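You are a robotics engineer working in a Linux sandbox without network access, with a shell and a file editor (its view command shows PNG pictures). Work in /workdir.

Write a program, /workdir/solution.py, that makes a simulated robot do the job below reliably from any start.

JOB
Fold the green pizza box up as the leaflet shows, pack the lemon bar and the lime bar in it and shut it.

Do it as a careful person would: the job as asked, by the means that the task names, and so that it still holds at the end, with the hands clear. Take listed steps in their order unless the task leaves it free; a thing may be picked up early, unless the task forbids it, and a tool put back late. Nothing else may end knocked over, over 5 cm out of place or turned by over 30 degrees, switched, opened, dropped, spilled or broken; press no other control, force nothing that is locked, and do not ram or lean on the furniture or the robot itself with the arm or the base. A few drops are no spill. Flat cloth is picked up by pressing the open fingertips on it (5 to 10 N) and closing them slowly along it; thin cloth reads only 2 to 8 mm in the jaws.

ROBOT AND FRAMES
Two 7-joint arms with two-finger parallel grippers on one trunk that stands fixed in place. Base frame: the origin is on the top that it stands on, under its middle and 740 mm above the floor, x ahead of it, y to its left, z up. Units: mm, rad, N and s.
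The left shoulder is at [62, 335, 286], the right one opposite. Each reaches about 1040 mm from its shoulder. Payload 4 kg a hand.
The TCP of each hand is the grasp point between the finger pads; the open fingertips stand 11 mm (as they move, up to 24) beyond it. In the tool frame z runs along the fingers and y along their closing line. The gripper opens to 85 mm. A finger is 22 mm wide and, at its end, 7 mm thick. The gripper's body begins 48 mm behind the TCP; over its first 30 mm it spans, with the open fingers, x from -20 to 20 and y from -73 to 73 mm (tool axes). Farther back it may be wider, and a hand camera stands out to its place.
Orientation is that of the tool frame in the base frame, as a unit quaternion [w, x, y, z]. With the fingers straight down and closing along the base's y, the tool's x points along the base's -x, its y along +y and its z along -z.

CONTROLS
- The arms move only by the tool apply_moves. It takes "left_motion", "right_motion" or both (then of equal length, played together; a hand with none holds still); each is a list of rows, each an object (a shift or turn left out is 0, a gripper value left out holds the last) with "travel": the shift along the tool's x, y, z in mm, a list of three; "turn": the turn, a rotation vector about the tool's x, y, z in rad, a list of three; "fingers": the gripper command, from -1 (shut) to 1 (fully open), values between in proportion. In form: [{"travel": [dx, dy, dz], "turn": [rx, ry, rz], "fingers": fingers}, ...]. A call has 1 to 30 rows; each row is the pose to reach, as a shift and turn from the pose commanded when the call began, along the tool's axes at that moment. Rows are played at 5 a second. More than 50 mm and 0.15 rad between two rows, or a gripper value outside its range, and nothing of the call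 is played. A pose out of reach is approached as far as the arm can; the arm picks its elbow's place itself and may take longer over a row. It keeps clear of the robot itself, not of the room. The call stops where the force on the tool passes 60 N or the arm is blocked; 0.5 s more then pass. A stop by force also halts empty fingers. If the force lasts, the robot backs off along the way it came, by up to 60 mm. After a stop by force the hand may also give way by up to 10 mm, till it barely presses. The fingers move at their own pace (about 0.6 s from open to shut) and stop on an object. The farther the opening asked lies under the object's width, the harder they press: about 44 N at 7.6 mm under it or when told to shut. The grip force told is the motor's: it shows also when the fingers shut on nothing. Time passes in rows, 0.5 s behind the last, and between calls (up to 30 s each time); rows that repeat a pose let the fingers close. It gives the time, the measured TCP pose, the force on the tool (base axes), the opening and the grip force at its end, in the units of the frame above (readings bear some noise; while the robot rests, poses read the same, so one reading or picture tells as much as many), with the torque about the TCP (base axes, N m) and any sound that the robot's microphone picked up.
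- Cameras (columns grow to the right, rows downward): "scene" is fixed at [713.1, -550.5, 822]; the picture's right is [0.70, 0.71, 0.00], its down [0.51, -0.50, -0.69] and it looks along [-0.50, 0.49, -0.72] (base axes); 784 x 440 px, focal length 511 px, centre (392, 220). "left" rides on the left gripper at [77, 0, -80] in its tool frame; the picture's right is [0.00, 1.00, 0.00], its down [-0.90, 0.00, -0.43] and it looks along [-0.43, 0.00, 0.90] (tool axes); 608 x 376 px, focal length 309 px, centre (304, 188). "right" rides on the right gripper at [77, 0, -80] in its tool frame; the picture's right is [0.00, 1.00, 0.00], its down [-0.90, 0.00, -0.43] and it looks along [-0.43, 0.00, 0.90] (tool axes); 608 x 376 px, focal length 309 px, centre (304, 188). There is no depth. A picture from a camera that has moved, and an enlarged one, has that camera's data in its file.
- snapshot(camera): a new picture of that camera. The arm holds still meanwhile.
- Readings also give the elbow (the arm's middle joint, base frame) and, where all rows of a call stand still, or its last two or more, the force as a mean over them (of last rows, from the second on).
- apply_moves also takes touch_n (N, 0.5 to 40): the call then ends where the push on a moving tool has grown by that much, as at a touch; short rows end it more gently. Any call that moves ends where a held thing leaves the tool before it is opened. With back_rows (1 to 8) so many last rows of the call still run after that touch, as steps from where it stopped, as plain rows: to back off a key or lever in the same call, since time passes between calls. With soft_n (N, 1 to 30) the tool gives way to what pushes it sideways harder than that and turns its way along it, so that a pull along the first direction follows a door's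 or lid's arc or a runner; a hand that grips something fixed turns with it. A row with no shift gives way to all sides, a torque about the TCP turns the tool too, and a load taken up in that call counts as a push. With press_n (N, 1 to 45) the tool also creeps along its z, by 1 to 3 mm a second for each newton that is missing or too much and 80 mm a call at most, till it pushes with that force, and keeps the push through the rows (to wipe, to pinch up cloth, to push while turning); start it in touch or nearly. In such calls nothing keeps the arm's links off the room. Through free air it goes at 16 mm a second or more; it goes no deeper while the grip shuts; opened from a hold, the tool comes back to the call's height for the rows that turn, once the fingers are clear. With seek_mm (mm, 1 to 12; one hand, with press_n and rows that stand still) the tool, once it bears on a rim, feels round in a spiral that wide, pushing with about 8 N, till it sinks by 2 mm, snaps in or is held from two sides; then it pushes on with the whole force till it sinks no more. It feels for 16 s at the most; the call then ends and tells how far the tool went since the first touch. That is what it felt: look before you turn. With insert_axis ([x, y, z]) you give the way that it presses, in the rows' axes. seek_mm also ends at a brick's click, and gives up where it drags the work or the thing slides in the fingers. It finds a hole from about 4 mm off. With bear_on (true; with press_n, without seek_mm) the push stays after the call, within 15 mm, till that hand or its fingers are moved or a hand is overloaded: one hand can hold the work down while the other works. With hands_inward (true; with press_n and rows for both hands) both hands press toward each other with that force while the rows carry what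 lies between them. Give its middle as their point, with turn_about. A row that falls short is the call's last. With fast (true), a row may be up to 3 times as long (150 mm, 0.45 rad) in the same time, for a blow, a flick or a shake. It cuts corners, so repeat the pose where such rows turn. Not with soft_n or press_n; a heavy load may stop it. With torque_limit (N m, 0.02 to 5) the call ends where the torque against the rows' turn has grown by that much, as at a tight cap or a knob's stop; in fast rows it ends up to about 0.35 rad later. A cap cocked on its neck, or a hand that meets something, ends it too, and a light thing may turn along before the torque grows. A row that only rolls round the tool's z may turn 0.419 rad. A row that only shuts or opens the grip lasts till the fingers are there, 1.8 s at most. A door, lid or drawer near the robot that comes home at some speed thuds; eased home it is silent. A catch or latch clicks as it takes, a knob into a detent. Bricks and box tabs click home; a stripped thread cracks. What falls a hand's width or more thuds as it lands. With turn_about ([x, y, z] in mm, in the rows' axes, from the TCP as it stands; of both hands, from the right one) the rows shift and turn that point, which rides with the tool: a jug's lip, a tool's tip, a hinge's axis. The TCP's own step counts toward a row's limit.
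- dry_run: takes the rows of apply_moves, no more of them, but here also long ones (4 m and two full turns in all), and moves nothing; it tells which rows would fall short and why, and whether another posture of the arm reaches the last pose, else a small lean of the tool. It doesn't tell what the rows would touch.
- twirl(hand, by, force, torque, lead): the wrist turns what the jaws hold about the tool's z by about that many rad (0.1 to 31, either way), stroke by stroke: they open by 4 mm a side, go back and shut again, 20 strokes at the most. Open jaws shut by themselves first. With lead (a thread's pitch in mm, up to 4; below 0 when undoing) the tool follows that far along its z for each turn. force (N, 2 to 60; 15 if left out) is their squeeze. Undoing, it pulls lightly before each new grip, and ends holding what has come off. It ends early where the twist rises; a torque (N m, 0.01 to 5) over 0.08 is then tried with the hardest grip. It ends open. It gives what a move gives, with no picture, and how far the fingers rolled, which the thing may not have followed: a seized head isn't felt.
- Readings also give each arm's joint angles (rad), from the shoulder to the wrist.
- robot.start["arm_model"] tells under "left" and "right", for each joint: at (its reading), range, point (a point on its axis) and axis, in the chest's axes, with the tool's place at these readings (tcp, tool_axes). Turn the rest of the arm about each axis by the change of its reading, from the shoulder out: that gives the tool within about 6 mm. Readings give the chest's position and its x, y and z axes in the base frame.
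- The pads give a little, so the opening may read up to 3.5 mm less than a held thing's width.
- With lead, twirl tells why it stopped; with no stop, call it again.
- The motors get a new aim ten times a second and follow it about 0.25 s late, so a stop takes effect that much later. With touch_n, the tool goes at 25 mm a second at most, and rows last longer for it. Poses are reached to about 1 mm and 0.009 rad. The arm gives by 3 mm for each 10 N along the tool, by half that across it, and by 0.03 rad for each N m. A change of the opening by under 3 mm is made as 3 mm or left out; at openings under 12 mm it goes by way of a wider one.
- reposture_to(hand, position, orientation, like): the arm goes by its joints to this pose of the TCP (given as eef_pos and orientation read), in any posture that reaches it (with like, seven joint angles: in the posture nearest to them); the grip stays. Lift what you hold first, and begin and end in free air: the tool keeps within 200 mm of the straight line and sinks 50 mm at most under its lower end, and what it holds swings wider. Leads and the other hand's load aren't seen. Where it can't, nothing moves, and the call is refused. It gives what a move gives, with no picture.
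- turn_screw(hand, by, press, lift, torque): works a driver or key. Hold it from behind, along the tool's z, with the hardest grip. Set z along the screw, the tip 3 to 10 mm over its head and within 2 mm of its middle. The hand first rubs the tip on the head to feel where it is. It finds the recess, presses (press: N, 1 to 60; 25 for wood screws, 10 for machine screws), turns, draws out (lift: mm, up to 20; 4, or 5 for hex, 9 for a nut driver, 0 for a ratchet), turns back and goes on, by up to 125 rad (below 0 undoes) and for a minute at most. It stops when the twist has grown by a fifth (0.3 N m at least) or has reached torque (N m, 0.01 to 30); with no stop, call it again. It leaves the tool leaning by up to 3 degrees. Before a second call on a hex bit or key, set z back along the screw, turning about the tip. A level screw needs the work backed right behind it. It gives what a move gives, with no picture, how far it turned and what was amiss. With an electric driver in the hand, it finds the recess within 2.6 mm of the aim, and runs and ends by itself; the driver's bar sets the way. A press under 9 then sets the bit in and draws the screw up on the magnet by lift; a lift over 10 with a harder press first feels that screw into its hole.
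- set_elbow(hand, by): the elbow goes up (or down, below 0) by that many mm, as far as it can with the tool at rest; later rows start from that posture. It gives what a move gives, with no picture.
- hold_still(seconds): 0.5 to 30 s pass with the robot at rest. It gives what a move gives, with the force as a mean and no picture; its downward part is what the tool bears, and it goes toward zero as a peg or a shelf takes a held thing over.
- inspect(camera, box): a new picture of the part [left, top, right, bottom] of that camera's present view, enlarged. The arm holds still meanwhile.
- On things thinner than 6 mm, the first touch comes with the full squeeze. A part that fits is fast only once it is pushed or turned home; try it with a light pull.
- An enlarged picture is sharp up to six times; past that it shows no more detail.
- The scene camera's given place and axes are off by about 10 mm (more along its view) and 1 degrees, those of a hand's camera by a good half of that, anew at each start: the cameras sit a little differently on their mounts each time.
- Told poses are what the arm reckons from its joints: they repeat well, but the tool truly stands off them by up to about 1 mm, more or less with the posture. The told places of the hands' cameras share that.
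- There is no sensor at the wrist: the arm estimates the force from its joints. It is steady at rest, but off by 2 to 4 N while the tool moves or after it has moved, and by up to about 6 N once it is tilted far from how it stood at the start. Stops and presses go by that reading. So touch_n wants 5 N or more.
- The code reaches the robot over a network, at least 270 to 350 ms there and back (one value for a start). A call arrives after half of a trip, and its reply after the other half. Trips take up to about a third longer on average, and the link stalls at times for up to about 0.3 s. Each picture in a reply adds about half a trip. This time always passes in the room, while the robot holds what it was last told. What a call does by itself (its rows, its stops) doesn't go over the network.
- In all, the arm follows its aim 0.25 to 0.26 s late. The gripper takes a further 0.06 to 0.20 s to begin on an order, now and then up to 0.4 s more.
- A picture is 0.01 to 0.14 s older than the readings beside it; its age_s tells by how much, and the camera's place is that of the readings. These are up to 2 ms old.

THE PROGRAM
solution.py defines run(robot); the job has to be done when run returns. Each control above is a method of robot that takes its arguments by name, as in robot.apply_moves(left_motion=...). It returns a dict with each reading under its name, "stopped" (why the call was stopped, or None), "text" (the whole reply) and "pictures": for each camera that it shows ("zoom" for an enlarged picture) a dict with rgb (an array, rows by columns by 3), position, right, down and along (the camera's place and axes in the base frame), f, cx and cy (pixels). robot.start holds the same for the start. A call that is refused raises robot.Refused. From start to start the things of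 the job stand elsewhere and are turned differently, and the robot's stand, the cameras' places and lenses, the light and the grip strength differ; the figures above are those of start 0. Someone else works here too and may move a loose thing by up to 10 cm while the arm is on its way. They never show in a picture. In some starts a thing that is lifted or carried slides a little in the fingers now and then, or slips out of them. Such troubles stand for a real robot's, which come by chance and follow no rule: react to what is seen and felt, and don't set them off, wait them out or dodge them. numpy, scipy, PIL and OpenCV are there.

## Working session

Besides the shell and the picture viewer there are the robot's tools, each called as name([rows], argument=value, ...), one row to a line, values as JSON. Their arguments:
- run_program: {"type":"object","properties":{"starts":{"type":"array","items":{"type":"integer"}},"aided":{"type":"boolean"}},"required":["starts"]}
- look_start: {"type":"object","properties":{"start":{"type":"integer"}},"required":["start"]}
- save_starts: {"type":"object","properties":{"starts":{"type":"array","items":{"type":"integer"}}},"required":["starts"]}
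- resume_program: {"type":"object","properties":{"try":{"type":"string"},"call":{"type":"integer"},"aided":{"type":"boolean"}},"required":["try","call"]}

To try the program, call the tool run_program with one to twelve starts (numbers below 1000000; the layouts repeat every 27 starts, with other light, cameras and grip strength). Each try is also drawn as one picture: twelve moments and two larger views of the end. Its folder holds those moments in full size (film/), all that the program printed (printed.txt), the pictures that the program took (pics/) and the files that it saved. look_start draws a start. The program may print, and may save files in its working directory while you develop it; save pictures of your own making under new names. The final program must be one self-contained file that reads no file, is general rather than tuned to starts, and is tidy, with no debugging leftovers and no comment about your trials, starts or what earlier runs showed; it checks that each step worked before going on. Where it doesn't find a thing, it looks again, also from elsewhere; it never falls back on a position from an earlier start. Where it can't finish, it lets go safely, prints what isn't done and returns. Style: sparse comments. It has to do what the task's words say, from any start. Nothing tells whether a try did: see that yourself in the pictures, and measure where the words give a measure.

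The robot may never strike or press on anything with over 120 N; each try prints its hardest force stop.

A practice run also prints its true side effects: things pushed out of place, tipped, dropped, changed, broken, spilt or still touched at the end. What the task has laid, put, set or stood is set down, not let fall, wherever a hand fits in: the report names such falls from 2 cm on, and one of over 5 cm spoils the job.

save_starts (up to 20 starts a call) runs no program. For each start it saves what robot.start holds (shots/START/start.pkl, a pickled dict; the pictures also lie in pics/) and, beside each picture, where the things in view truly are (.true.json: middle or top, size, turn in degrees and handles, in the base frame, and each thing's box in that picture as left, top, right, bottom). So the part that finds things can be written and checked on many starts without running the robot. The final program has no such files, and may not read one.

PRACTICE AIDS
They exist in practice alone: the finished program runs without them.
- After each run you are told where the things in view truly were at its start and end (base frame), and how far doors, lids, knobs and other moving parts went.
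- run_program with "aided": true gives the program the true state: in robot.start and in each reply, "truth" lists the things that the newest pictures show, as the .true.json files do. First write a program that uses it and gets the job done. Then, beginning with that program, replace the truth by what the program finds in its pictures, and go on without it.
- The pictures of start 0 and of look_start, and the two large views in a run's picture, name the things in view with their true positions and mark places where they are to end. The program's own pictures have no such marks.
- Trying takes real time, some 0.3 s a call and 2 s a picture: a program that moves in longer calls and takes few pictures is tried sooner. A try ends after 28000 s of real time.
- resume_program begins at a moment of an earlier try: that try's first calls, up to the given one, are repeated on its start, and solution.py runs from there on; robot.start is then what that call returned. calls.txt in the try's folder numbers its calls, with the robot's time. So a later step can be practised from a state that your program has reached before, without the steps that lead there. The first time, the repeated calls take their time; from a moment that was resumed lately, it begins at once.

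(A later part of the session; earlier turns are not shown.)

View /workdir/runs/090_start108/film.png

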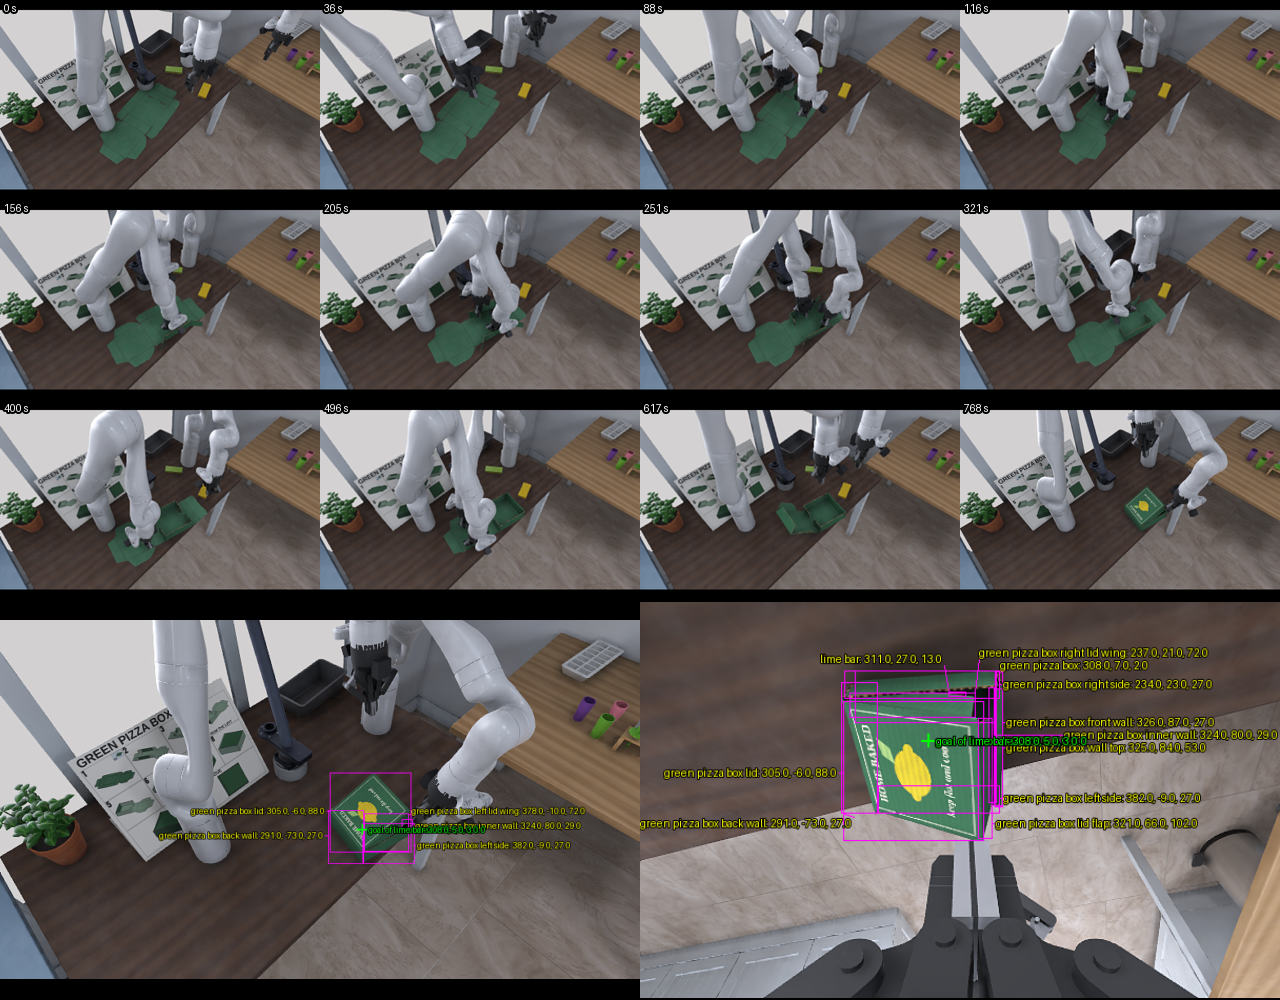

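```bash
cd /workdir && cat src/g_job.py
```

```text
# ---------------------------------------------------------------- the job

BARS = ("lemon", "lime")
SURVEYS = ([((140, 180, 500), 180), ((400, 150, 520), -90), ((545, 200, 475), -90), ((330, 200, 460), 0), ((250, 430, 480), 90)],
           [((200, 600, 500), 90), ((480, 380, 500), 0), ((480, 150, 480), 0), ((230, 150, 560), -90)])
FAR_OFF = np.full((1, 3), 1e4)
HALF_TURNS = np.array([[0, 0, 0], [0, 0, 180.0]])


def low_points(shapes, ways, spots):
    """Where the box and the hands come down to a bar's height."""
    points = [box_points(shape, 20) for shape in shapes]
    for way in ways:
        centres, radii = balls_of(between(way.poses, 20))
        low = centres[..., 2] - radii < BAR[2] + 8
        points += [centres[low] + np.outer((low * radii)[low], [*toward(a, 1), 0]) for a in range(0, 360, 90)]
    points = np.vstack(points)
    return place_all(points[points[:, 2] < 45] * [1, 1, 0], np.array(spots)).reshape(-1, 3)


def moved(a, b):
    return norm(a[:2] - b[:2]) + 2 * abs(wrap(a[2] - b[2], 180))


class Job:
    """left: the steps still to do; bars: the spots of those not yet packed; unchecked: the step whose outcome is to be looked at."""

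    def __init__(self, robot):
        self.arms, self.mounts, self.order = Arms(robot), Mounts(), stages()
        self.left, self.tries = frozenset(itertools.chain(*self.order)), collections.Counter()
        self.spot, self.angles, self.bars, self.packed, self.sought = None, {}, {}, [], set()
        self.pilot, self.unchecked, self.roles, self.cut_off = None, None, {}, []

    def work(self):
        self.survey()
        for _ in range(100):
            try:
                if self.unchecked:
                    self.review()
                if not self.left:
                    return
                self.advance()
            except (Trouble, self.arms.robot.Refused) as trouble:
                self.recover(trouble)

    def recover(self, trouble):
        self.tries["mishaps"] += 1
        if self.tries["mishaps"] > 25 or isinstance(trouble, DeadEnd):
            raise trouble
        self.shun(1)
        self.unchecked = self.unchecked or Step()

    def shun(self, cost):
        for hand, way in self.roles.items():
            self.room.shunned[hand, id(way.at)] += cost

    def review(self):
        step = self.unchecked
        self.let_go()
        self.look(step)
        if step.done(self.angles):
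            self.left -= {step}
        else:
            self.shun(0.4)
            if self.tries[step] == 2:
                self.plan.ruled_out.append((step, self.spot))
            if step.falls_back(self.angles):
                self.left |= {earlier for before, stage in zip(self.order, self.order[1:]) if step in stage for earlier in before}
        for slot, name in itertools.product([s for s in self.left if isinstance(s, Pack)], list(self.bars)):
            if name in self.bars and slot.holds(self.spot, self.bars[name]) and self.angles.get("back", 0) > 25:
                self.packed.append(unplace(place(bar_points(8), self.bars.pop(name)), self.spot))
                self.left -= {slot}
        self.unchecked, self.roles = None, {}

    def advance(self):
        for _, step, station, roles in self.plan.choices(self.left, self.spot, self.bars.values(), bool(self.walls())):
            if station is None:
                return self.pack(step) if isinstance(step, Pack) else self.do(step, roles)
            drag = self.find_drag(station)
            if drag:
                return self.drag(*drag)
        raise DeadEnd("the hands can't get at the box for " + self.plan.pending(self.left)[0].name)

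    # ---- looking

    def shoot(self, hands=HANDS):
        balls = robot_balls(self.arms.last, {h: self.arms.pose(h) for h in HANDS})
        return [View(self.arms.robot.snapshot(camera=h)["pictures"][h], h, self.mounts.errors[HANDS.index(h)], balls) for h in hands]

    def survey(self):
        arms, views, tops = self.arms, [], {}
        for h, q in arms.aim.items():
            ups = [q.opened(0).raised(d) for d in range(0, max(1, int(410 - q.p[2])), 10)]
            tops[h] = [ups[0]] + [u for u in ups if arm_shape(h, u.p, u.R @ yaw(180))[3] > 20][-1:]
        with contextlib.suppress(Trouble):
            arms.must(tops, 45)
        for tour in SURVEYS * 2:
            for point, heading in tour:
                poses = {h: lens_at(np.multiply(point, [1, SIDE[h], 1]), heading * SIDE[h]) for h in HANDS}
                if views:
                    arms.must({h: sweep(h, arms.aim[h], poses[h]) for h in HANDS}, 45)
                else:
                    for h in sorted(HANDS, key=lambda h: SIDE[h] * arms.aim[h].p[1]):
                        arms.reposture(h, poses[h])
                views = views[-10:] + self.shoot()
            if self.make_out(views):
                self.plan, self.pilot = Plan(self.room, self.spot, self.order), Pilot(arms, self.room)
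                self.plan.reckon(self.bars.values())
                return self.note_things()
        raise DeadEnd("the flat box and both bars were not found")

    def make_out(self, views):
        spot = find_blank(views)
        if spot is None:
            return False
        fit = fit_box(views, self.mounts, spot, {}, reaches=(12, 12, 8, 5, 3, 2))
        self.spot = np.r_[fit.spot[:2], wrap(fit.spot[2] - 90) + 90]
        self.bars = {name: find_bar(views, name, (self.spot, {})) for name in BARS}
        if fit.share < 0.5 or any(bar is None for bar in self.bars.values()):
            return False
        self.mounts.learn(fit)
        self.room = Room(views, self.spot, list(self.bars.values()))
        return True

    def note_things(self, without=None, shapes=()):
        box = np.vstack([box_points(shape, 8) for shape in shapes or [self.angles]] + self.packed)
        bars = [place(bar_points(8), spot) for name, spot in self.bars.items() if name != without]
        self.pilot.things = cKDTree(np.vstack([place(box, self.spot), *bars]))

    def stand_back(self, sight, elsewhere):
        goals = {}
        for hand in sorted(HANDS, key=lambda h: -SIDE[h] * sight[:, 1].mean()):
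            goals[hand] = self.pilot.perch(hand, sight, list(goals.values()), elsewhere)
        self.pilot.bring(goals)

    def look(self, step=Step()):
        """Finds the box and the bars again, from other places too if need be; after a step also the hinges that it bent."""
        guesses = [{**self.angles, **outcome} for outcome in (step.result, *step.relapses) if outcome] + [self.angles]
        self.note_things(shapes=guesses)
        for attempt in range(step.seen_from_afar, 5):
            if attempt:
                self.stand_back(place(box_points(guesses[0], 50), self.spot), attempt > 1)
            views = self.shoot()
            fit = study(views, self.mounts, self.spot, guesses, step.watch)
            if attempt and fit.share < 0.5:
                fit = study(views, self.mounts, search_box(views, self.spot, guesses[0]), guesses, step.watch if attempt < 3 else HINGES)
            if fit.share > 0.5 and fit.doubt < 4 and all(fit.blur[name] < 4 for name in step.watch):
                break
        if fit.share < 0.35 or fit.doubt > 6:
            raise Trouble("the box can't be made out")
        if fit.share > 0.6:
            self.mounts.learn(fit)
        self.spot, self.angles = fit.spot, fit.angles
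        self.note_things()
        self.find_bars(views)

    def find_bars(self, views):
        box = self.spot, self.angles
        for attempt in range(5):
            for name, old in self.bars.items():
                spot = find_bar(views, name, box, old if attempt < 3 else None)
                if spot is None:
                    if max(in_sight(v, place(bar_points(), old), *box).mean() for v in views) > 0.9:
                        self.sought.add(name)
                elif name in self.sought or norm(spot[:2] - old[:2]) > 22:
                    self.bars[name] = np.r_[spot[:2], old[2] + wrap(spot[2] - old[2], 180)]
                    self.sought.discard(name)
            if not self.sought:
                self.plan.reckon(self.bars.values())
                return self.note_things()
            self.stand_back(place(bar_points(40) * [2, 4, 1], self.bars[min(self.sought)]), attempt > 0)
            views = self.shoot()
        raise DeadEnd(f"the {min(self.sought)} bar is not to be found lying flat")

    def confirm_box(self):
        fit = fit_box(self.shoot(), self.mounts, self.spot, self.angles, reaches=(10, 6, 3))
        if self.tries[self.unchecked] < 3 and (fit.share < 0.3 or fit.doubt < 4 and moved(fit.spot, self.spot) > 9):
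            raise Trouble("the box has been moved")

    # ---- folding and shifting

    def approach(self, roles, spot, busy):
        """Hovers for the ways, which are given at spot; tells whether everything still lies as it did."""
        self.roles, before = roles, [self.spot, *self.bars.values()]
        goals = {h: way.poses[0].placed(spot) for h, way in roles.items()}
        for hand in [h for h in HANDS if h not in roles]:
            goals[hand] = self.pilot.perch(hand, place(box_points(self.angles, 60), self.spot), [*goals.values(), *busy])
        self.pilot.bring(goals)
        self.look()
        if max(map(moved, before, [self.spot, *self.bars.values()])) > 10:
            return False
        if any(norm(self.arms.aim[h].p - q.p) > 10 for h, q in goals.items()):
            self.pilot.bring(goals)
        return True

    def do(self, step, roles):
        if self.tries[step] > 4:
            raise DeadEnd(step.name + " does not work")
        if self.make_room(low_points(step.shapes, roles.values(), [self.spot])):
            return
        if self.approach(roles, self.spot, [q.placed(self.spot) for way in roles.values() for q in way.poses]):
            self.arms.rehearse({h: [q.placed(self.spot) for q in way.poses] for h, way in roles.items()})
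            self.unchecked = step
            self.tries[step] += 1
            hands = [Hand(self.arms, h, way, self.spot, self.confirm_box) for h, way in roles.items()]
            step.perform(self.angles, self.tries[step] - 1, *hands)

    def walls(self):
        if self.angles.get("lid", 0) > 20:
            return []
        front = ["front"] if self.angles.get("front", 0) > 80 else []
        return front + [side for side in SIDES if abs(self.angles.get(side, 0) - 90) < 9 and not self.packed]

    def find_drag(self, station):
        """Hand, way and the box's spots on a clear course to the station, or None."""
        options, box = [], cKDTree(box_points(self.angles, 8))
        for early in ((0, 0, 0), (1, 0, 0), (0, 1, 0), (0, 0, 1), (1, 1, 0)):
            corners = [self.spot, np.where(early, station, self.spot), station]
            spots = np.vstack([self.spot] + [np.linspace(a, b, int(moved(a, b) / 14) + 2)[1:] for a, b in zip(corners, corners[1:]) if moved(a, b)])
            gap = box_gap(self.room, [self.angles], spots)
            if gap.min() > min(0, gap[0] - 1):
                for wall, hand in itertools.product(self.walls(), HANDS):
                    for way in pinches(wall):
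                        centres, radii = balls_of(way.poses)
                        rolls = arm_shape(hand, place_all(way.at.p, spots), yaw(spots[:, 2]) @ way.at.R)[2]
                        if np.ptp(rolls) < 180 and (box.query(centres[:, 6:])[0] - radii[6:]).min() > 2:
                            cost = way_cost(self.room, hand, way, spots).max() + len(spots) / 10 + float(strain(max(gap.min(), 0), 15))
                            options.append((cost, hand, way, spots))
        cost, *drag = min(options, key=first, default=[np.inf])
        return drag if cost < np.inf else None

    def drag(self, hand, way, spots):
        grip = way.at.opened(1).raised(1)
        if self.make_room(low_points([self.angles], [way], spots), low_points([self.angles], [], [self.spot])):
            return
        if self.approach({hand: way}, self.spot, [grip.placed(spot) for spot in [*spots[::3], spots[-1]]]):
            self.unchecked = Step()
            Hand(self.arms, hand, way, self.spot, self.confirm_box).pinch()
            spots = spots + np.linspace(self.spot - spots[0], 0, len(spots))
            try:
                self.arms.must({hand: [grip.placed(spot) for spot in spots]}, 20)
            finally:
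                self.spot = spots[norm(place_all(grip.p, spots) - self.arms.pose(hand).p).argmin()]

    # ---- the bars

    def make_room(self, points, present=FAR_OFF):
        """Puts a bar aside that the points come close to, and closer than the present ones are; tells whether there was one."""
        for name, spot in self.bars.items():
            if bar_gap(points, spot).min() < np.clip(bar_gap(present, spot).min() - 3, 1, 14):
                if not self.park(name, points):
                    raise Trouble(f"the {name} bar is in the way")
                return True
        return False

    def outlook(self):
        """What the steps to come will sweep, and where the box will lie for each bar that is packed."""
        left, spot, shape, swept, packing = self.left, self.spot, self.angles, [FAR_OFF], []
        while any(isinstance(step, Pack) for step in left):
            choices = self.plan.choices(left, spot, self.bars.values(), left != self.left or bool(self.walls()))
            if not choices:
                break
            _, step, station, roles = choices[0]
            if station is not None:
                swept.append(low_points([shape], [], np.linspace(spot, station, 6)))
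                spot = station
            swept.append(low_points(step.shapes, roles.values(), [spot]))
            packing += [(step, spot)] if isinstance(step, Pack) else []
            left, shape = left - {step}, step.shapes[-1]
        return np.vstack(swept), packing

    def grip_costs(self, spots, floor=0.0):
        """For each hand and each way to hold a bar: the cost for each of the spots, as it is and turned by half a turn."""
        spots, costs = (spots[:, None] + HALF_TURNS).reshape(-1, 3), {}
        for i, way in enumerate(BAR_GRIPS):
            way = way._replace(poses=[q.raised(floor) for q in way.poses])
            crowding = grip_strain(self.pilot.things, way.poses[1], spots)
            for hand in HANDS:
                costs[hand, i] = (way_cost(self.room, hand, way, spots) + crowding).reshape(-1, 2)
        return costs

    def pick_costs(self, name):
        self.note_things(without=name)
        return {key: cost[0] for key, cost in self.grip_costs(self.bars[name][None], bar_floor(self.bars[name], self.spot)).items()}

    def slot_costs(self, step, box):
        return {(hand, i): np.array([way_cost(self.room, hand, way, box[None])[0] for way in ways])
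                for hand in HANDS for i, ways in enumerate(step.ways)}

    def park(self, name, points, for_packing=False):
        """Sets a bar down clear of the points, if it can be where it may stay till it is packed; tells whether it found a place."""
        swept, packing = self.outlook()
        picks = self.pick_costs(name)
        spots = np.mgrid[-60:500:20, -600:780:20, 0:180:30].reshape(3, -1).T.astype(float)
        spots = spots[self.room.support(spots) > 45]
        outline = place_all(bar_points(25) * [1, 1, 0], spots)
        gap = np.minimum(*(tree.query(outline, distance_upper_bound=60)[0] for tree in (cKDTree(points), self.pilot.things)))
        gap = np.minimum.reduce([gap - 24, self.room.gap(outline) - 16, self.room.support(outline) - 16]).min(1)
        spots, outline, gap = spots[gap > 0], outline[gap > 0], gap[gap > 0]
        puts = self.grip_costs(spots)
        cost = np.interp(cKDTree(swept).query(outline, distance_upper_bound=60)[0].min(1), [20, 45], [4, 0])
        cost += strain(gap, 20) + strain(self.room.gap(spots * [1, 1, 0]), 170) + norm(spots[:, :2] - self.bars[name][:2]) / 130
        cost += sum(5.0 * (norm(spots[:, :2] - place) < 160) for place in self.cut_off)
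        for step, box in packing[:1] if for_packing else packing:
            onward = np.min([puts[key].min(1) + slot.min() for key, slot in self.slot_costs(step, box).items()], 0)
            cost += onward if for_packing else np.minimum(onward, 8) / len(packing)
        totals = {key: cost + picks[key].min() + puts[key].min(1) for key in puts}
        key = min(totals, key=lambda key: totals[key].min(initial=np.inf))
        if totals[key].min(initial=np.inf) < np.inf:
            k = totals[key].argmin()
            self.carry(name, *key, picks[key].argmin(), lambda: spots[k] + HALF_TURNS[puts[key][k].argmin()], 0)
            return True

    def pack(self, step):
        puts, options = self.slot_costs(step, self.spot), []
        for name, spot in self.bars.items():
            order = norm(step.spot(self.spot)[:2] - spot[:2]) / 400
            options += [(pick.min() + puts[key].min() + order, name, key, pick.argmin()) for key, pick in self.pick_costs(name).items()]
        cost, name, key, k = min(options, key=first)
        self.tries[step] += 1
        if self.tries[step] > 9:
            raise DeadEnd(step.name + " does not work")
        if cost < np.inf:
            self.carry(name, *key, k, lambda: step.spot(self.spot) + HALF_TURNS[puts[key].argmin()], CARD)
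        elif not any(self.park(name, low_points(step.shapes, [], [self.spot]), True) for name in list(self.bars)):
            self.plan.rule_out(step, self.spot)

    def carry(self, name, hand, i, k, goal, floor):
        """Carries a bar low over the table and sets it down; goal gives the spot."""
        arms, way = self.arms, BAR_GRIPS[i]
        source = lambda: self.bars[name] + HALF_TURNS[k]
        self.note_things()
        self.sought.add(name)
        if not self.approach({hand: way}, source(), [q.placed(spot) for spot in (source(), goal()) for q in way.poses]):
            return
        grip, put = way.at.raised(bar_floor(source(), self.spot)), way.at.raised(floor).placed(goal())
        load, above = (np.r_[bar_points(18), bar_points(18) * [1, 1, 0]] - way.at.p) @ way.at.R, put.raised(64 if floor else 18)
        legs = self.route(name, hand, load, grip.raised(18).placed(source()), above)
        self.unchecked = Step()
        self.sought.add(name)
        arms.must({hand: [grip.raised(36).placed(source())]}, 30)
        seen = find_bar(self.shoot([hand]), name, (self.spot, self.angles), source())
        if seen is None and self.tries[name] < 2 or seen is not None and moved(seen, source()) > 12:
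            self.tries[name] += 1
            return
        pick = grip.placed(source())
        arms.play({hand: between([arms.aim[hand], pick], 6)}, touch_n=6)
        if arms.aim[hand].p[2] > pick.p[2] + 4 or not arms.squeeze(hand, BAR[1]):
            raise Trouble(f"the {name} bar was missed")
        width = arms.aim[hand].w
        self.note_things(without=name)
        self.pilot.load, self.held = {hand: load}, (name, hand, pick.opened(width))
        arms.must({hand: [arms.aim[hand].raised(18)]}, 10, carrying=True)
        self.pilot.follow(legs, {hand: above.opened(width)})
        self.set_down(put.opened(width))

    def route(self, name, hand, load, start, goal):
        """The legs for carrying a bar, found before it is touched."""
        self.note_things(without=name)
        self.pilot.load = {hand: load}
        try:
            return Flight(self.pilot, {**self.arms.aim, hand: start.opened(BAR[1])}, {hand: goal.opened(BAR[1])}, HANDS).search()
        except NoWay:
            self.cut_off.append(goal.p[:2])
            raise
        finally:
            self.pilot.load = {}

    def set_down(self, pose):
        arms, (name, hand, _) = self.arms, self.held
        arms.must({hand: [pose.raised(16)]}, 15, carrying=True)
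        arms.play({hand: between([arms.aim[hand], pose], 4)}, carrying=True, touch_n=6)
        self.release()

    def release(self):
        name, hand, _ = self.held
        p, R, _ = self.arms.pose(hand)
        self.bars[name], self.pilot.load = np.r_[p[:2], angle_of(R[1, 1], -R[0, 1])], {}
        self.arms.grip(hand, 54)

    def let_go(self):
        """Sets down what is held, and lifts the hands off the work."""
        arms = self.arms
        if self.pilot and self.pilot.load:
            _, hand, pick = self.held
            with contextlib.suppress(Trouble):
                if arms.holds(hand):
                    self.pilot.bring({hand: pick.raised(18)}, free=[OTHER[hand]])
                    self.set_down(pick)
            if self.pilot.load:
                self.release()
        for h in HANDS:
            if 0 < arms.aim[h].w < 30 or 30 < arms.aim[h].w < 54:
                arms.grip(h, 30 if arms.aim[h].w < 30 else 54)
        for hands in HANDS, HANDS[:1], HANDS[1:]:
            with contextlib.suppress(Trouble):
                arms.rise([h for h in hands if arms.aim[h].p[2] < HOVER - 20], HOVER)


def run(robot):
    job = Job(robot)
    try:
        job.work()
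    except (Trouble, robot.Refused) as trouble:
        print("Stopped:", trouble)
    with contextlib.suppress(Trouble, robot.Refused):
        job.let_go()
    if job.left:
        print("Not done:", ", ".join(dict.fromkeys(step.name for stage in job.order for step in stage if step in job.left)))
    else:
        print("The box is folded, holds both bars and is shut.")
```

```bash
cd /workdir && ls runs/090_start108 && tail -48 runs/090_start108/calls.txt | cut -c1-260
```

```text
calls.txt
film
film.png
pics
printed.txt
solution.py
323 691.0 s apply_moves
324 697.5 s apply_moves
325 697.8 s snapshot
326 698.3 s snapshot
327 699.8 s apply_moves
328 700.1 s snapshot
329 700.6 s snapshot
330 703.0 s apply_moves
331 703.3 s snapshot
332 703.7 s snapshot
333 705.3 s apply_moves
334 705.6 s snapshot
335 706.1 s snapshot
336 709.6 s apply_moves
337 715.8 s apply_moves
338 719.0 s apply_moves
339 719.3 s snapshot
340 719.8 s snapshot
341 720.5 s dry_run
342 721.9 s apply_moves
343 723.9 s apply_moves
344 730.8 s apply_moves
345 732.4 s apply_moves
346 738.2 s hold_still
347 739.9 s apply_moves
348 741.2 s apply_moves
349 745.4 s apply_moves
350 746.5 s apply_moves
351 747.6 s apply_moves
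352 748.6 s apply_moves
353 749.7 s apply_moves
354 750.8 s apply_moves
355 751.9 s apply_moves
356 753.0 s apply_moves
357 754.0 s apply_moves
358 755.1 s apply_moves
359 756.1 s apply_moves
360 757.2 s apply_moves
361 758.3 s apply_moves
362 759.3 s apply_moves
363 760.4 s apply_moves
364 761.5 s apply_moves
365 762.5 s apply_moves
366 763.6 s apply_moves
367 764.6 s apply_moves
368 765.7 s apply_moves
369 766.8 s apply_moves
370 767.8 s apply_moves
```

```bash
cd /workdir && cat src/c_arms.py src/f_pilot.py
```

```text
# ---------------------------------------------------------------- moving the arms

def evened(rows):
    n = max(map(len, rows.values()))
    return {h: r + r[-1:] * (n - len(r)) for h, r in rows.items()}


class Arms:
    def __init__(self, robot):
        self.robot, self.last = robot, robot.start
        self.aim = {h: self.pose(h) for h in HANDS}
        self.heard = ""

    def pose(self, hand):
        w, x, y, z = self.last[hand + "_orientation"]
        return Pose(np.array(self.last[hand + "_eef_pos"], float), Rotation.from_quat([x, y, z, w]).as_matrix(), min(85, self.width(hand)))

    def width(self, hand):
        return self.last[hand + "_gripper_width"]

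    def force(self, hand):
        return np.array(self.last[hand + "_contact_force"], float)

    def settle(self, hands):
        for h in hands:
            self.aim[h] = self.pose(h).opened(self.aim[h].w)

    def take(self, reply):
        self.last = reply
        self.heard += " ".join(line for line in reply["text"].split("\n") if line.startswith("heard"))

    def motion(self, rows):
        def row(a, b):
            return {"travel": ((b.p - a.p) @ a.R).tolist(), "turn": np.radians(turn_of(a.R.T @ b.R)).tolist(),
                    "fingers": float(np.clip(b.w / 42.5 - 1, -1, 1))}
        return {h + "_motion": [row(self.aim[h], q) for q in r[:30]] for h, r in rows.items()}

    def rehearse(self, rows):
        if "short by" in self.robot.dry_run(**self.motion(evened(rows)))["text"]:
            raise Trouble("a pose would be out of reach")

    def play(self, rows, carrying=False, **options):
        """Plays rows of poses; gives why it stopped early, or None."""
        rows = evened(rows)
        left = max(map(len, rows.values()))
        for _ in range(left // 30 + 12):
            self.take(self.robot.apply_moves(**self.motion(rows), **options))
            why = self.last["stopped"]
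            row = re.search(r"row (\d+)", why or "")
            done = int(row.group(1)) if row else min(30, left)
            for h, r in rows.items():
                self.aim[h] = r[done - 1]
            if "out of reach" in self.last["text"]:
                self.settle(rows)
                raise Trouble("a pose was out of reach")
            lead = dict.fromkeys(rows, [])
            if why:
                self.settle(HANDS)
                if "held thing" not in why or carrying:
                    return why
                lead = evened({h: between([self.aim[h], r[done - 1]], 30) for h, r in rows.items()})
            rows = {h: lead[h] + r[done:] for h, r in rows.items()}
            left = max(map(len, rows.values()))
            if not left:
                return None
        return "stopped too often"

    def must(self, ways, step=30, carrying=False):
        """Straight lines through each hand's poses, at step mm a row."""
        why = self.play({h: between([self.aim[h], *way], step) for h, way in ways.items()}, carrying)
        if why:
            raise Trouble(why)

    def rise(self, hands, height):
        if hands:
            self.must({h: [self.aim[h].raised(max(height - self.aim[h].p[2], 20))] for h in hands}, 35)
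            self.settle(hands)

    def grip(self, hand, w):
        self.play({hand: [self.aim[hand].opened(w)] * 3})

    def squeeze(self, hand, width):
        """Closes on something soft just enough to lift it, since a deeper stroke dents it; tells whether it is held."""
        for depth, enough in (4.5, 1.1), (5.5, 0.7):
            self.grip(hand, width + 3)
            self.grip(hand, width - depth)
            if self.holds(hand, enough):
                return True
        return False

    def holds(self, hand, force=0.45):
        readings = []
        for _ in range(3):
            self.wait(0.5)
            readings.append(self.last[hand + "_gripper_force"])
        return np.mean(readings) > force

    def bear_on(self, hand, force):
        down = (-UP @ self.aim[hand].R).tolist()
        self.play({hand: [self.aim[hand]] * 5}, press_n=force, bear_on=True, insert_axis=down)
        self.settle([hand])

    def wait(self, seconds):
        self.take(self.robot.hold_still(seconds=seconds))

    def reposture(self, hand, pose):
        x, y, z, w = Rotation.from_matrix(pose.R).as_quat().tolist()
        self.take(self.robot.reposture_to(hand=hand, position=pose.p.tolist(), orientation=[w, x, y, z],
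                                          like=joints_for(hand, pose).tolist()))
        self.aim[hand] = pose.opened(self.aim[hand].w)
        if self.last["stopped"]:
            self.settle(HANDS)
            raise Trouble(self.last["stopped"])

    def twisted(self, hand):
        stray = wrap(np.degrees(self.last[hand + "_joint angles"] - joints_for(hand, self.aim[hand])))
        return abs(stray[2]) > 62 or abs(stray[4]) > 100

    def mend_elbow(self, hand):
        if norm(arm_shape(hand, *self.aim[hand][:2])[0] - self.last[hand + "_elbow"]) > 110:
            self.take(self.robot.set_elbow(hand=hand, by=300))
            self.settle([hand])


# ---------------------------------------------------------------- finding ways through the room

def polar(hand, pose):
    """Bearing and distance of the wrist from the shoulder, height, roll and lean: moves in these keep the joints in range."""
    _, wrist, roll, _ = arm_shape(hand, pose.p, pose.R)
    d = wrist - shoulder(hand)
    return np.r_[angle_of(d[0], d[1]), norm(d[:2]), pose.p[2], roll, stance(pose.R)[1]]


def polar_course(hand, corners):
    """Places and orientations of the rows that lead through polar corners."""
    course = []
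    for a, b in zip(corners, corners[1:]):
        d, out = b - a, max(a[1], b[1]) + 120
        swing = np.radians(abs(d[0])) * out + abs(d[1]) + np.radians(norm(d[4:])) * WRIST
        n = int(np.ceil(max(np.hypot(swing, d[2]) / 44, (abs(d[0] + d[3]) + norm(d[4:])) / 7.6)))
        course += [a + d * k / n for k in range(1, n + 1)]
    course = np.array(course or corners[-1:])
    R = tool(course[:, 0] + course[:, 3], course[:, 4:])
    return np.c_[shoulder(hand)[:2] + toward(course[:, 0], course[:, 1]).T + WRIST * R[:, :2, 2], course[:, 2]], R


def sweep(hand, a, b):
    return [Pose(p, R, b.w) for p, R in zip(*polar_course(hand, [polar(hand, a), polar(hand, b)]))]


def arrays(poses):
    return np.array([q.p for q in poses]), np.array([q.R for q in poses]), max(q.w for q in poses)


def bodies(hand, poses):
    return body(hand, *arrays(poses))


def perches(room, hand):
    """Poses well above the table from which a hand can look on or keep out of the way."""
    bearing, out, z, roll = np.mgrid[-108:109:12, 130:500:60, 240:331:90, -135:136:45].reshape(4, -1)
    p, R = np.c_[shoulder(hand)[:2] + toward(bearing, out).T, z], tool(bearing + roll)
    balls, radii, slack, _ = body(hand, p, R, 0)
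    usable = (slack > 25) & ((room.gap(balls) - radii).min(1) > 30)
    return p[usable], R[usable], balls[usable], radii


class Flight:
    """A search for the legs that take the hands to their goals one at a time. A state gives each hand's polar place."""

    def __init__(self, pilot, start, goals, free):
        self.pilot, self.movers, self.chance = pilot, sorted({*goals, *free}), np.random.default_rng(1)
        ends = start, {**start, **goals}
        self.w = {h: max(end[h].w for end in ends) for h in HANDS}
        self.start, self.end = ({h: tuple(polar(h, end[h])) for h in HANDS} for end in ends)
        self.funnels = {h: [(end[h].p, max(-30, self.gaps(h, *arrays([end[h]])[:2], state)[0] - 3))
                            for end, state in zip(ends, (self.start, self.end))] for h in HANDS}

    def body(self, hand, p, R):
        balls, radii, slack, _ = body(hand, p, R, self.w[hand])
        load = self.pilot.load.get(hand, np.zeros((0, 3)))
        return np.concatenate([balls, p[:, None] + load @ R.swapaxes(1, 2)], 1), np.r_[radii, np.zeros(len(load))], slack

    def gaps(self, hand, p, R, state):
        """Room round the arm at each pose; none where the joints can't take it."""
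        balls, radii, slack = self.body(hand, p, R)
        other, sizes, _ = self.body(OTHER[hand], *polar_course(OTHER[hand], np.array([state[OTHER[hand]]])))
        apart = ball_gap(balls, radii + 8 * (radii > 50), other, sizes + 8 * (sizes > 50)) - 6
        gap = np.minimum(self.pilot.room.gap(balls), self.pilot.things.query(balls, distance_upper_bound=110)[0]) - radii
        return np.where(slack > -4, np.minimum(gap.min(1), apart), -99)

    def leg(self, hand, state, goal, lifts):
        best, loaded = (np.inf, None), hand in self.pilot.load
        for lift in (None, *lifts):
            corners = np.array([state[hand], state[hand], goal, goal])
            corners[1:3, 2] = corners[1:3, 2] if lift is None else corners[:, 2].max() + lift
            p, R = polar_course(hand, corners)
            cost = 0.08 * len(p) + 0.3 * cramped(hand, p, R).sum() + loaded * p[:, 2].max() / 80
            if cost < best[0]:
                gaps = self.gaps(hand, p, R, state)
                least = np.min([np.minimum(6, gap + norm(p - end) / 20) for end, gap in self.funnels[hand]], 0)
                cost += (np.clip(1 - gaps / (16 if loaded else 35), 0, 1) ** 2).sum() if (gaps > least).all() else np.inf
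                best = min(best, (cost, (hand, p, R)), key=first)
        return best

    def legs(self, a, b, lifts=()):
        options = []
        for order in itertools.permutations(h for h in HANDS if a[h] != b[h]):
            state, total, legs = dict(a), 0, []
            for hand in order:
                cost, leg = self.leg(hand, state, b[hand], lifts) if total < np.inf else (total, None)
                state[hand], total, legs = b[hand], total + cost, legs + [leg]
            options.append((total, legs))
        return min(options, key=first)

    def wander(self, state):
        hand = self.chance.choice(self.movers)
        corners = np.array([self.start[hand], self.end[hand], state[hand]])
        via = corners[self.chance.integers(3, size=6), range(6)] + self.chance.normal(0, [22, 110, 0, 25, 3, 3])
        via[2] = self.chance.choice([90, 120, 160, 200] if hand in self.pilot.load else [HOVER, HOVER, 240, 330, 400])
        return {**state, hand: tuple(via)}

    def search(self):
        """Tries the direct courses; if they are blocked or tight, grows chains of random states from both ends."""
        best, trees = self.legs(self.start, self.end, (0, 30, 60, 110, 180)), ([[self.start]], [[self.end]])
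        for k in range(1500):
            if best[0] < 7 + k / 25:
                break
            grown, other = trees[k % 2], trees[1 - k % 2]
            chain = min((grown[i] for i in self.chance.integers(len(grown), size=2)), key=len)
            chain = chain + [self.wander(chain[-1])]
            if self.legs(*chain[-2:])[0] < np.inf:
                grown.append(chain)
                for far in (other[0], other[self.chance.integers(len(other))]):
                    if self.legs(chain[-1], far[-1])[0] < np.inf:
                        states = (chain + far[::-1])[::-1 if k % 2 else 1]
                        costs, legs = zip(*map(self.legs, states, states[1:]))
                        best = min(best, (sum(costs), sum(legs, [])), key=first)
        if best[0] == np.inf:
            raise NoWay("there is no clear way for the hands")
        return best[1]


class Pilot:
    """Moves the hands between the things; load holds the points of a carried bar in the tool frame."""

    def __init__(self, arms, room):
        self.arms, self.room, self.things, self.load = arms, room, None, {}
        self.perches = {h: perches(room, h) for h in HANDS}

    def perch(self, hand, sight=None, busy=(), elsewhere=False):
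        """A pose near the present one, or elsewhere, that sees the points of sight and is clear of the other hand's busy poses."""
        p, R, balls, radii = self.perches[hand]
        now = self.arms.aim[hand]
        roll = arm_shape(hand, p, R)[2] - arm_shape(hand, now.p, now.R)[2]
        cost = (norm(p - now.p) + 3 * abs(roll)) / 2500 + 0.8 * cramped(hand, p, R) + np.maximum(-SIDE[hand] * p[:, 1], 0) / 200
        cost += elsewhere * 1.5 * np.exp(-(norm(p - now.p) + 2 * abs(roll)) / 150)
        if sight is None:
            cost += abs(SIDE[hand] * p[:, 1] - 520) / 300 + abs(p[:, 0] - 380) / 600 - p[:, 2] / 600
        else:
            seen = ((sight - p[:, None]) @ R - LENS) @ turn([0, -LENS_TILT, 0])
            up, across = seen[..., 0] / seen[..., 2], seen[..., 1] / seen[..., 2]
            cost += p[:, 2] / 900 - 2 * ((abs(across) < 0.92) & (up < 0.57) & (up > -0.15)).mean(1)
        other, best = bodies(OTHER[hand], busy)[:2] if busy else None, (np.inf, 0)
        for k in np.argsort(cost):
            if cost[k] > best[0]:
                break
            best = min(best, (cost[k] + (3 * strain(ball_gap(balls[k], radii, *other).min() - 10, 70) if busy else 0), k))
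        if best[0] == np.inf:
            raise NoWay("one hand finds no place clear of the other")
        return Pose(p[best[1]], R[best[1]], now.w if hand in self.load else 0)

    def bring(self, goals, free=HANDS):
        """Takes the hands to their goals; free hands may be sent out of the way, or aside to be untwisted."""
        self.fly(goals, free)
        twisted = [h for h in goals if h in free and self.arms.twisted(h)]
        if twisted:
            self.fly({h: self.perch(h) for h in free}, free)
            for h in twisted:
                self.arms.reposture(h, self.arms.aim[h])
            self.fly(goals, free)

    def fly(self, goals, free):
        self.follow(Flight(self, self.arms.aim, goals, free).search(), goals)

    def follow(self, legs, goals):
        widths = {h: q.w for h, q in {**self.arms.aim, **goals}.items()}
        legs = [(h, [Pose(*row, widths[h]) for row in zip(p, R)]) for h, p, R in legs]
        while legs:
            batch = dict([legs.pop(0)])
            if legs and legs[0][0] not in batch and self.apart(dict([*batch.items(), legs[0]])):
                batch.update([legs.pop(0)])
            self.arms.must(batch, 48, carrying=bool(self.load))
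        for hand in goals:
            self.arms.settle([hand])
            if hand not in self.load:
                self.arms.mend_elbow(hand)

    @staticmethod
    def apart(rows):
        left, right = (bodies(h, evened(rows)[h]) for h in HANDS)
        gaps = ball_gap(*left[:2], *right[:2])
        return gaps.min() > min(45, gaps[0] - 3, gaps[-1] - 3)


class Hand:
    """One hand in its part of a step; it takes and gives poses in the box's frame."""

    def __init__(self, arms, name, way, spot, confirm_box):
        self.arms, self.name, self.at, self.spot, self.confirm_box = arms, name, way.at, spot, confirm_box

    def placed(self, poses):
        return [q.placed(self.spot) for q in poses]

    def go(self, step, *poses):
        self.arms.must({self.name: self.placed(poses)}, step)

    def together(self, other, step, poses, other_poses):
        self.arms.must({self.name: self.placed(poses), other.name: self.placed(other_poses)}, step)

    def touch(self, force, step, *poses):
        """Whether the hand met that force on its way."""
        return self.arms.play({self.name: between([self.arms.aim[self.name], *self.placed(poses)], step)}, touch_n=force) is not None

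    def pose(self):
        p, R, w = self.arms.pose(self.name)
        return Pose(unplace(p, self.spot), yaw(-self.spot[2]) @ R, self.arms.aim[self.name].w)

    def force(self):
        return self.arms.force(self.name) @ yaw(self.spot[2])

    def ease_onto(self, pose, depth):
        rows = between([self.arms.aim[self.name], *self.placed([pose.raised(7)])], 28)
        self.arms.must({self.name: rows + between(self.placed([pose.raised(7), pose.raised(-depth)]), 6)}, 30)

    def hold(self, force):
        self.ease_onto(self.at, 6)
        self.arms.bear_on(self.name, force)
        self.confirm_box()

    def feel_table(self, at):
        """The height to ask for so that the fingertip just clears the table, felt on the card."""
        self.ease_onto(at(CARD), 4.5)
        return self.pose().p[2] - at(CARD - 0.4).p[2] + 0.2

    def push(self, at, force):
        """How deep to aim for that force."""
        idle, outward, depth = self.force(), at(0).p - at(1).p, 7.0
        for _ in range(4):
            self.go(6, at(depth))
            lack = force - (self.force() - idle) @ outward
            depth += np.clip(lack / 1.5, 0, 6)
            if lack < 3:
                break
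        return depth

    def pinch(self):
        self.go(25, self.at)
        self.arms.grip(self.name, 1)
```

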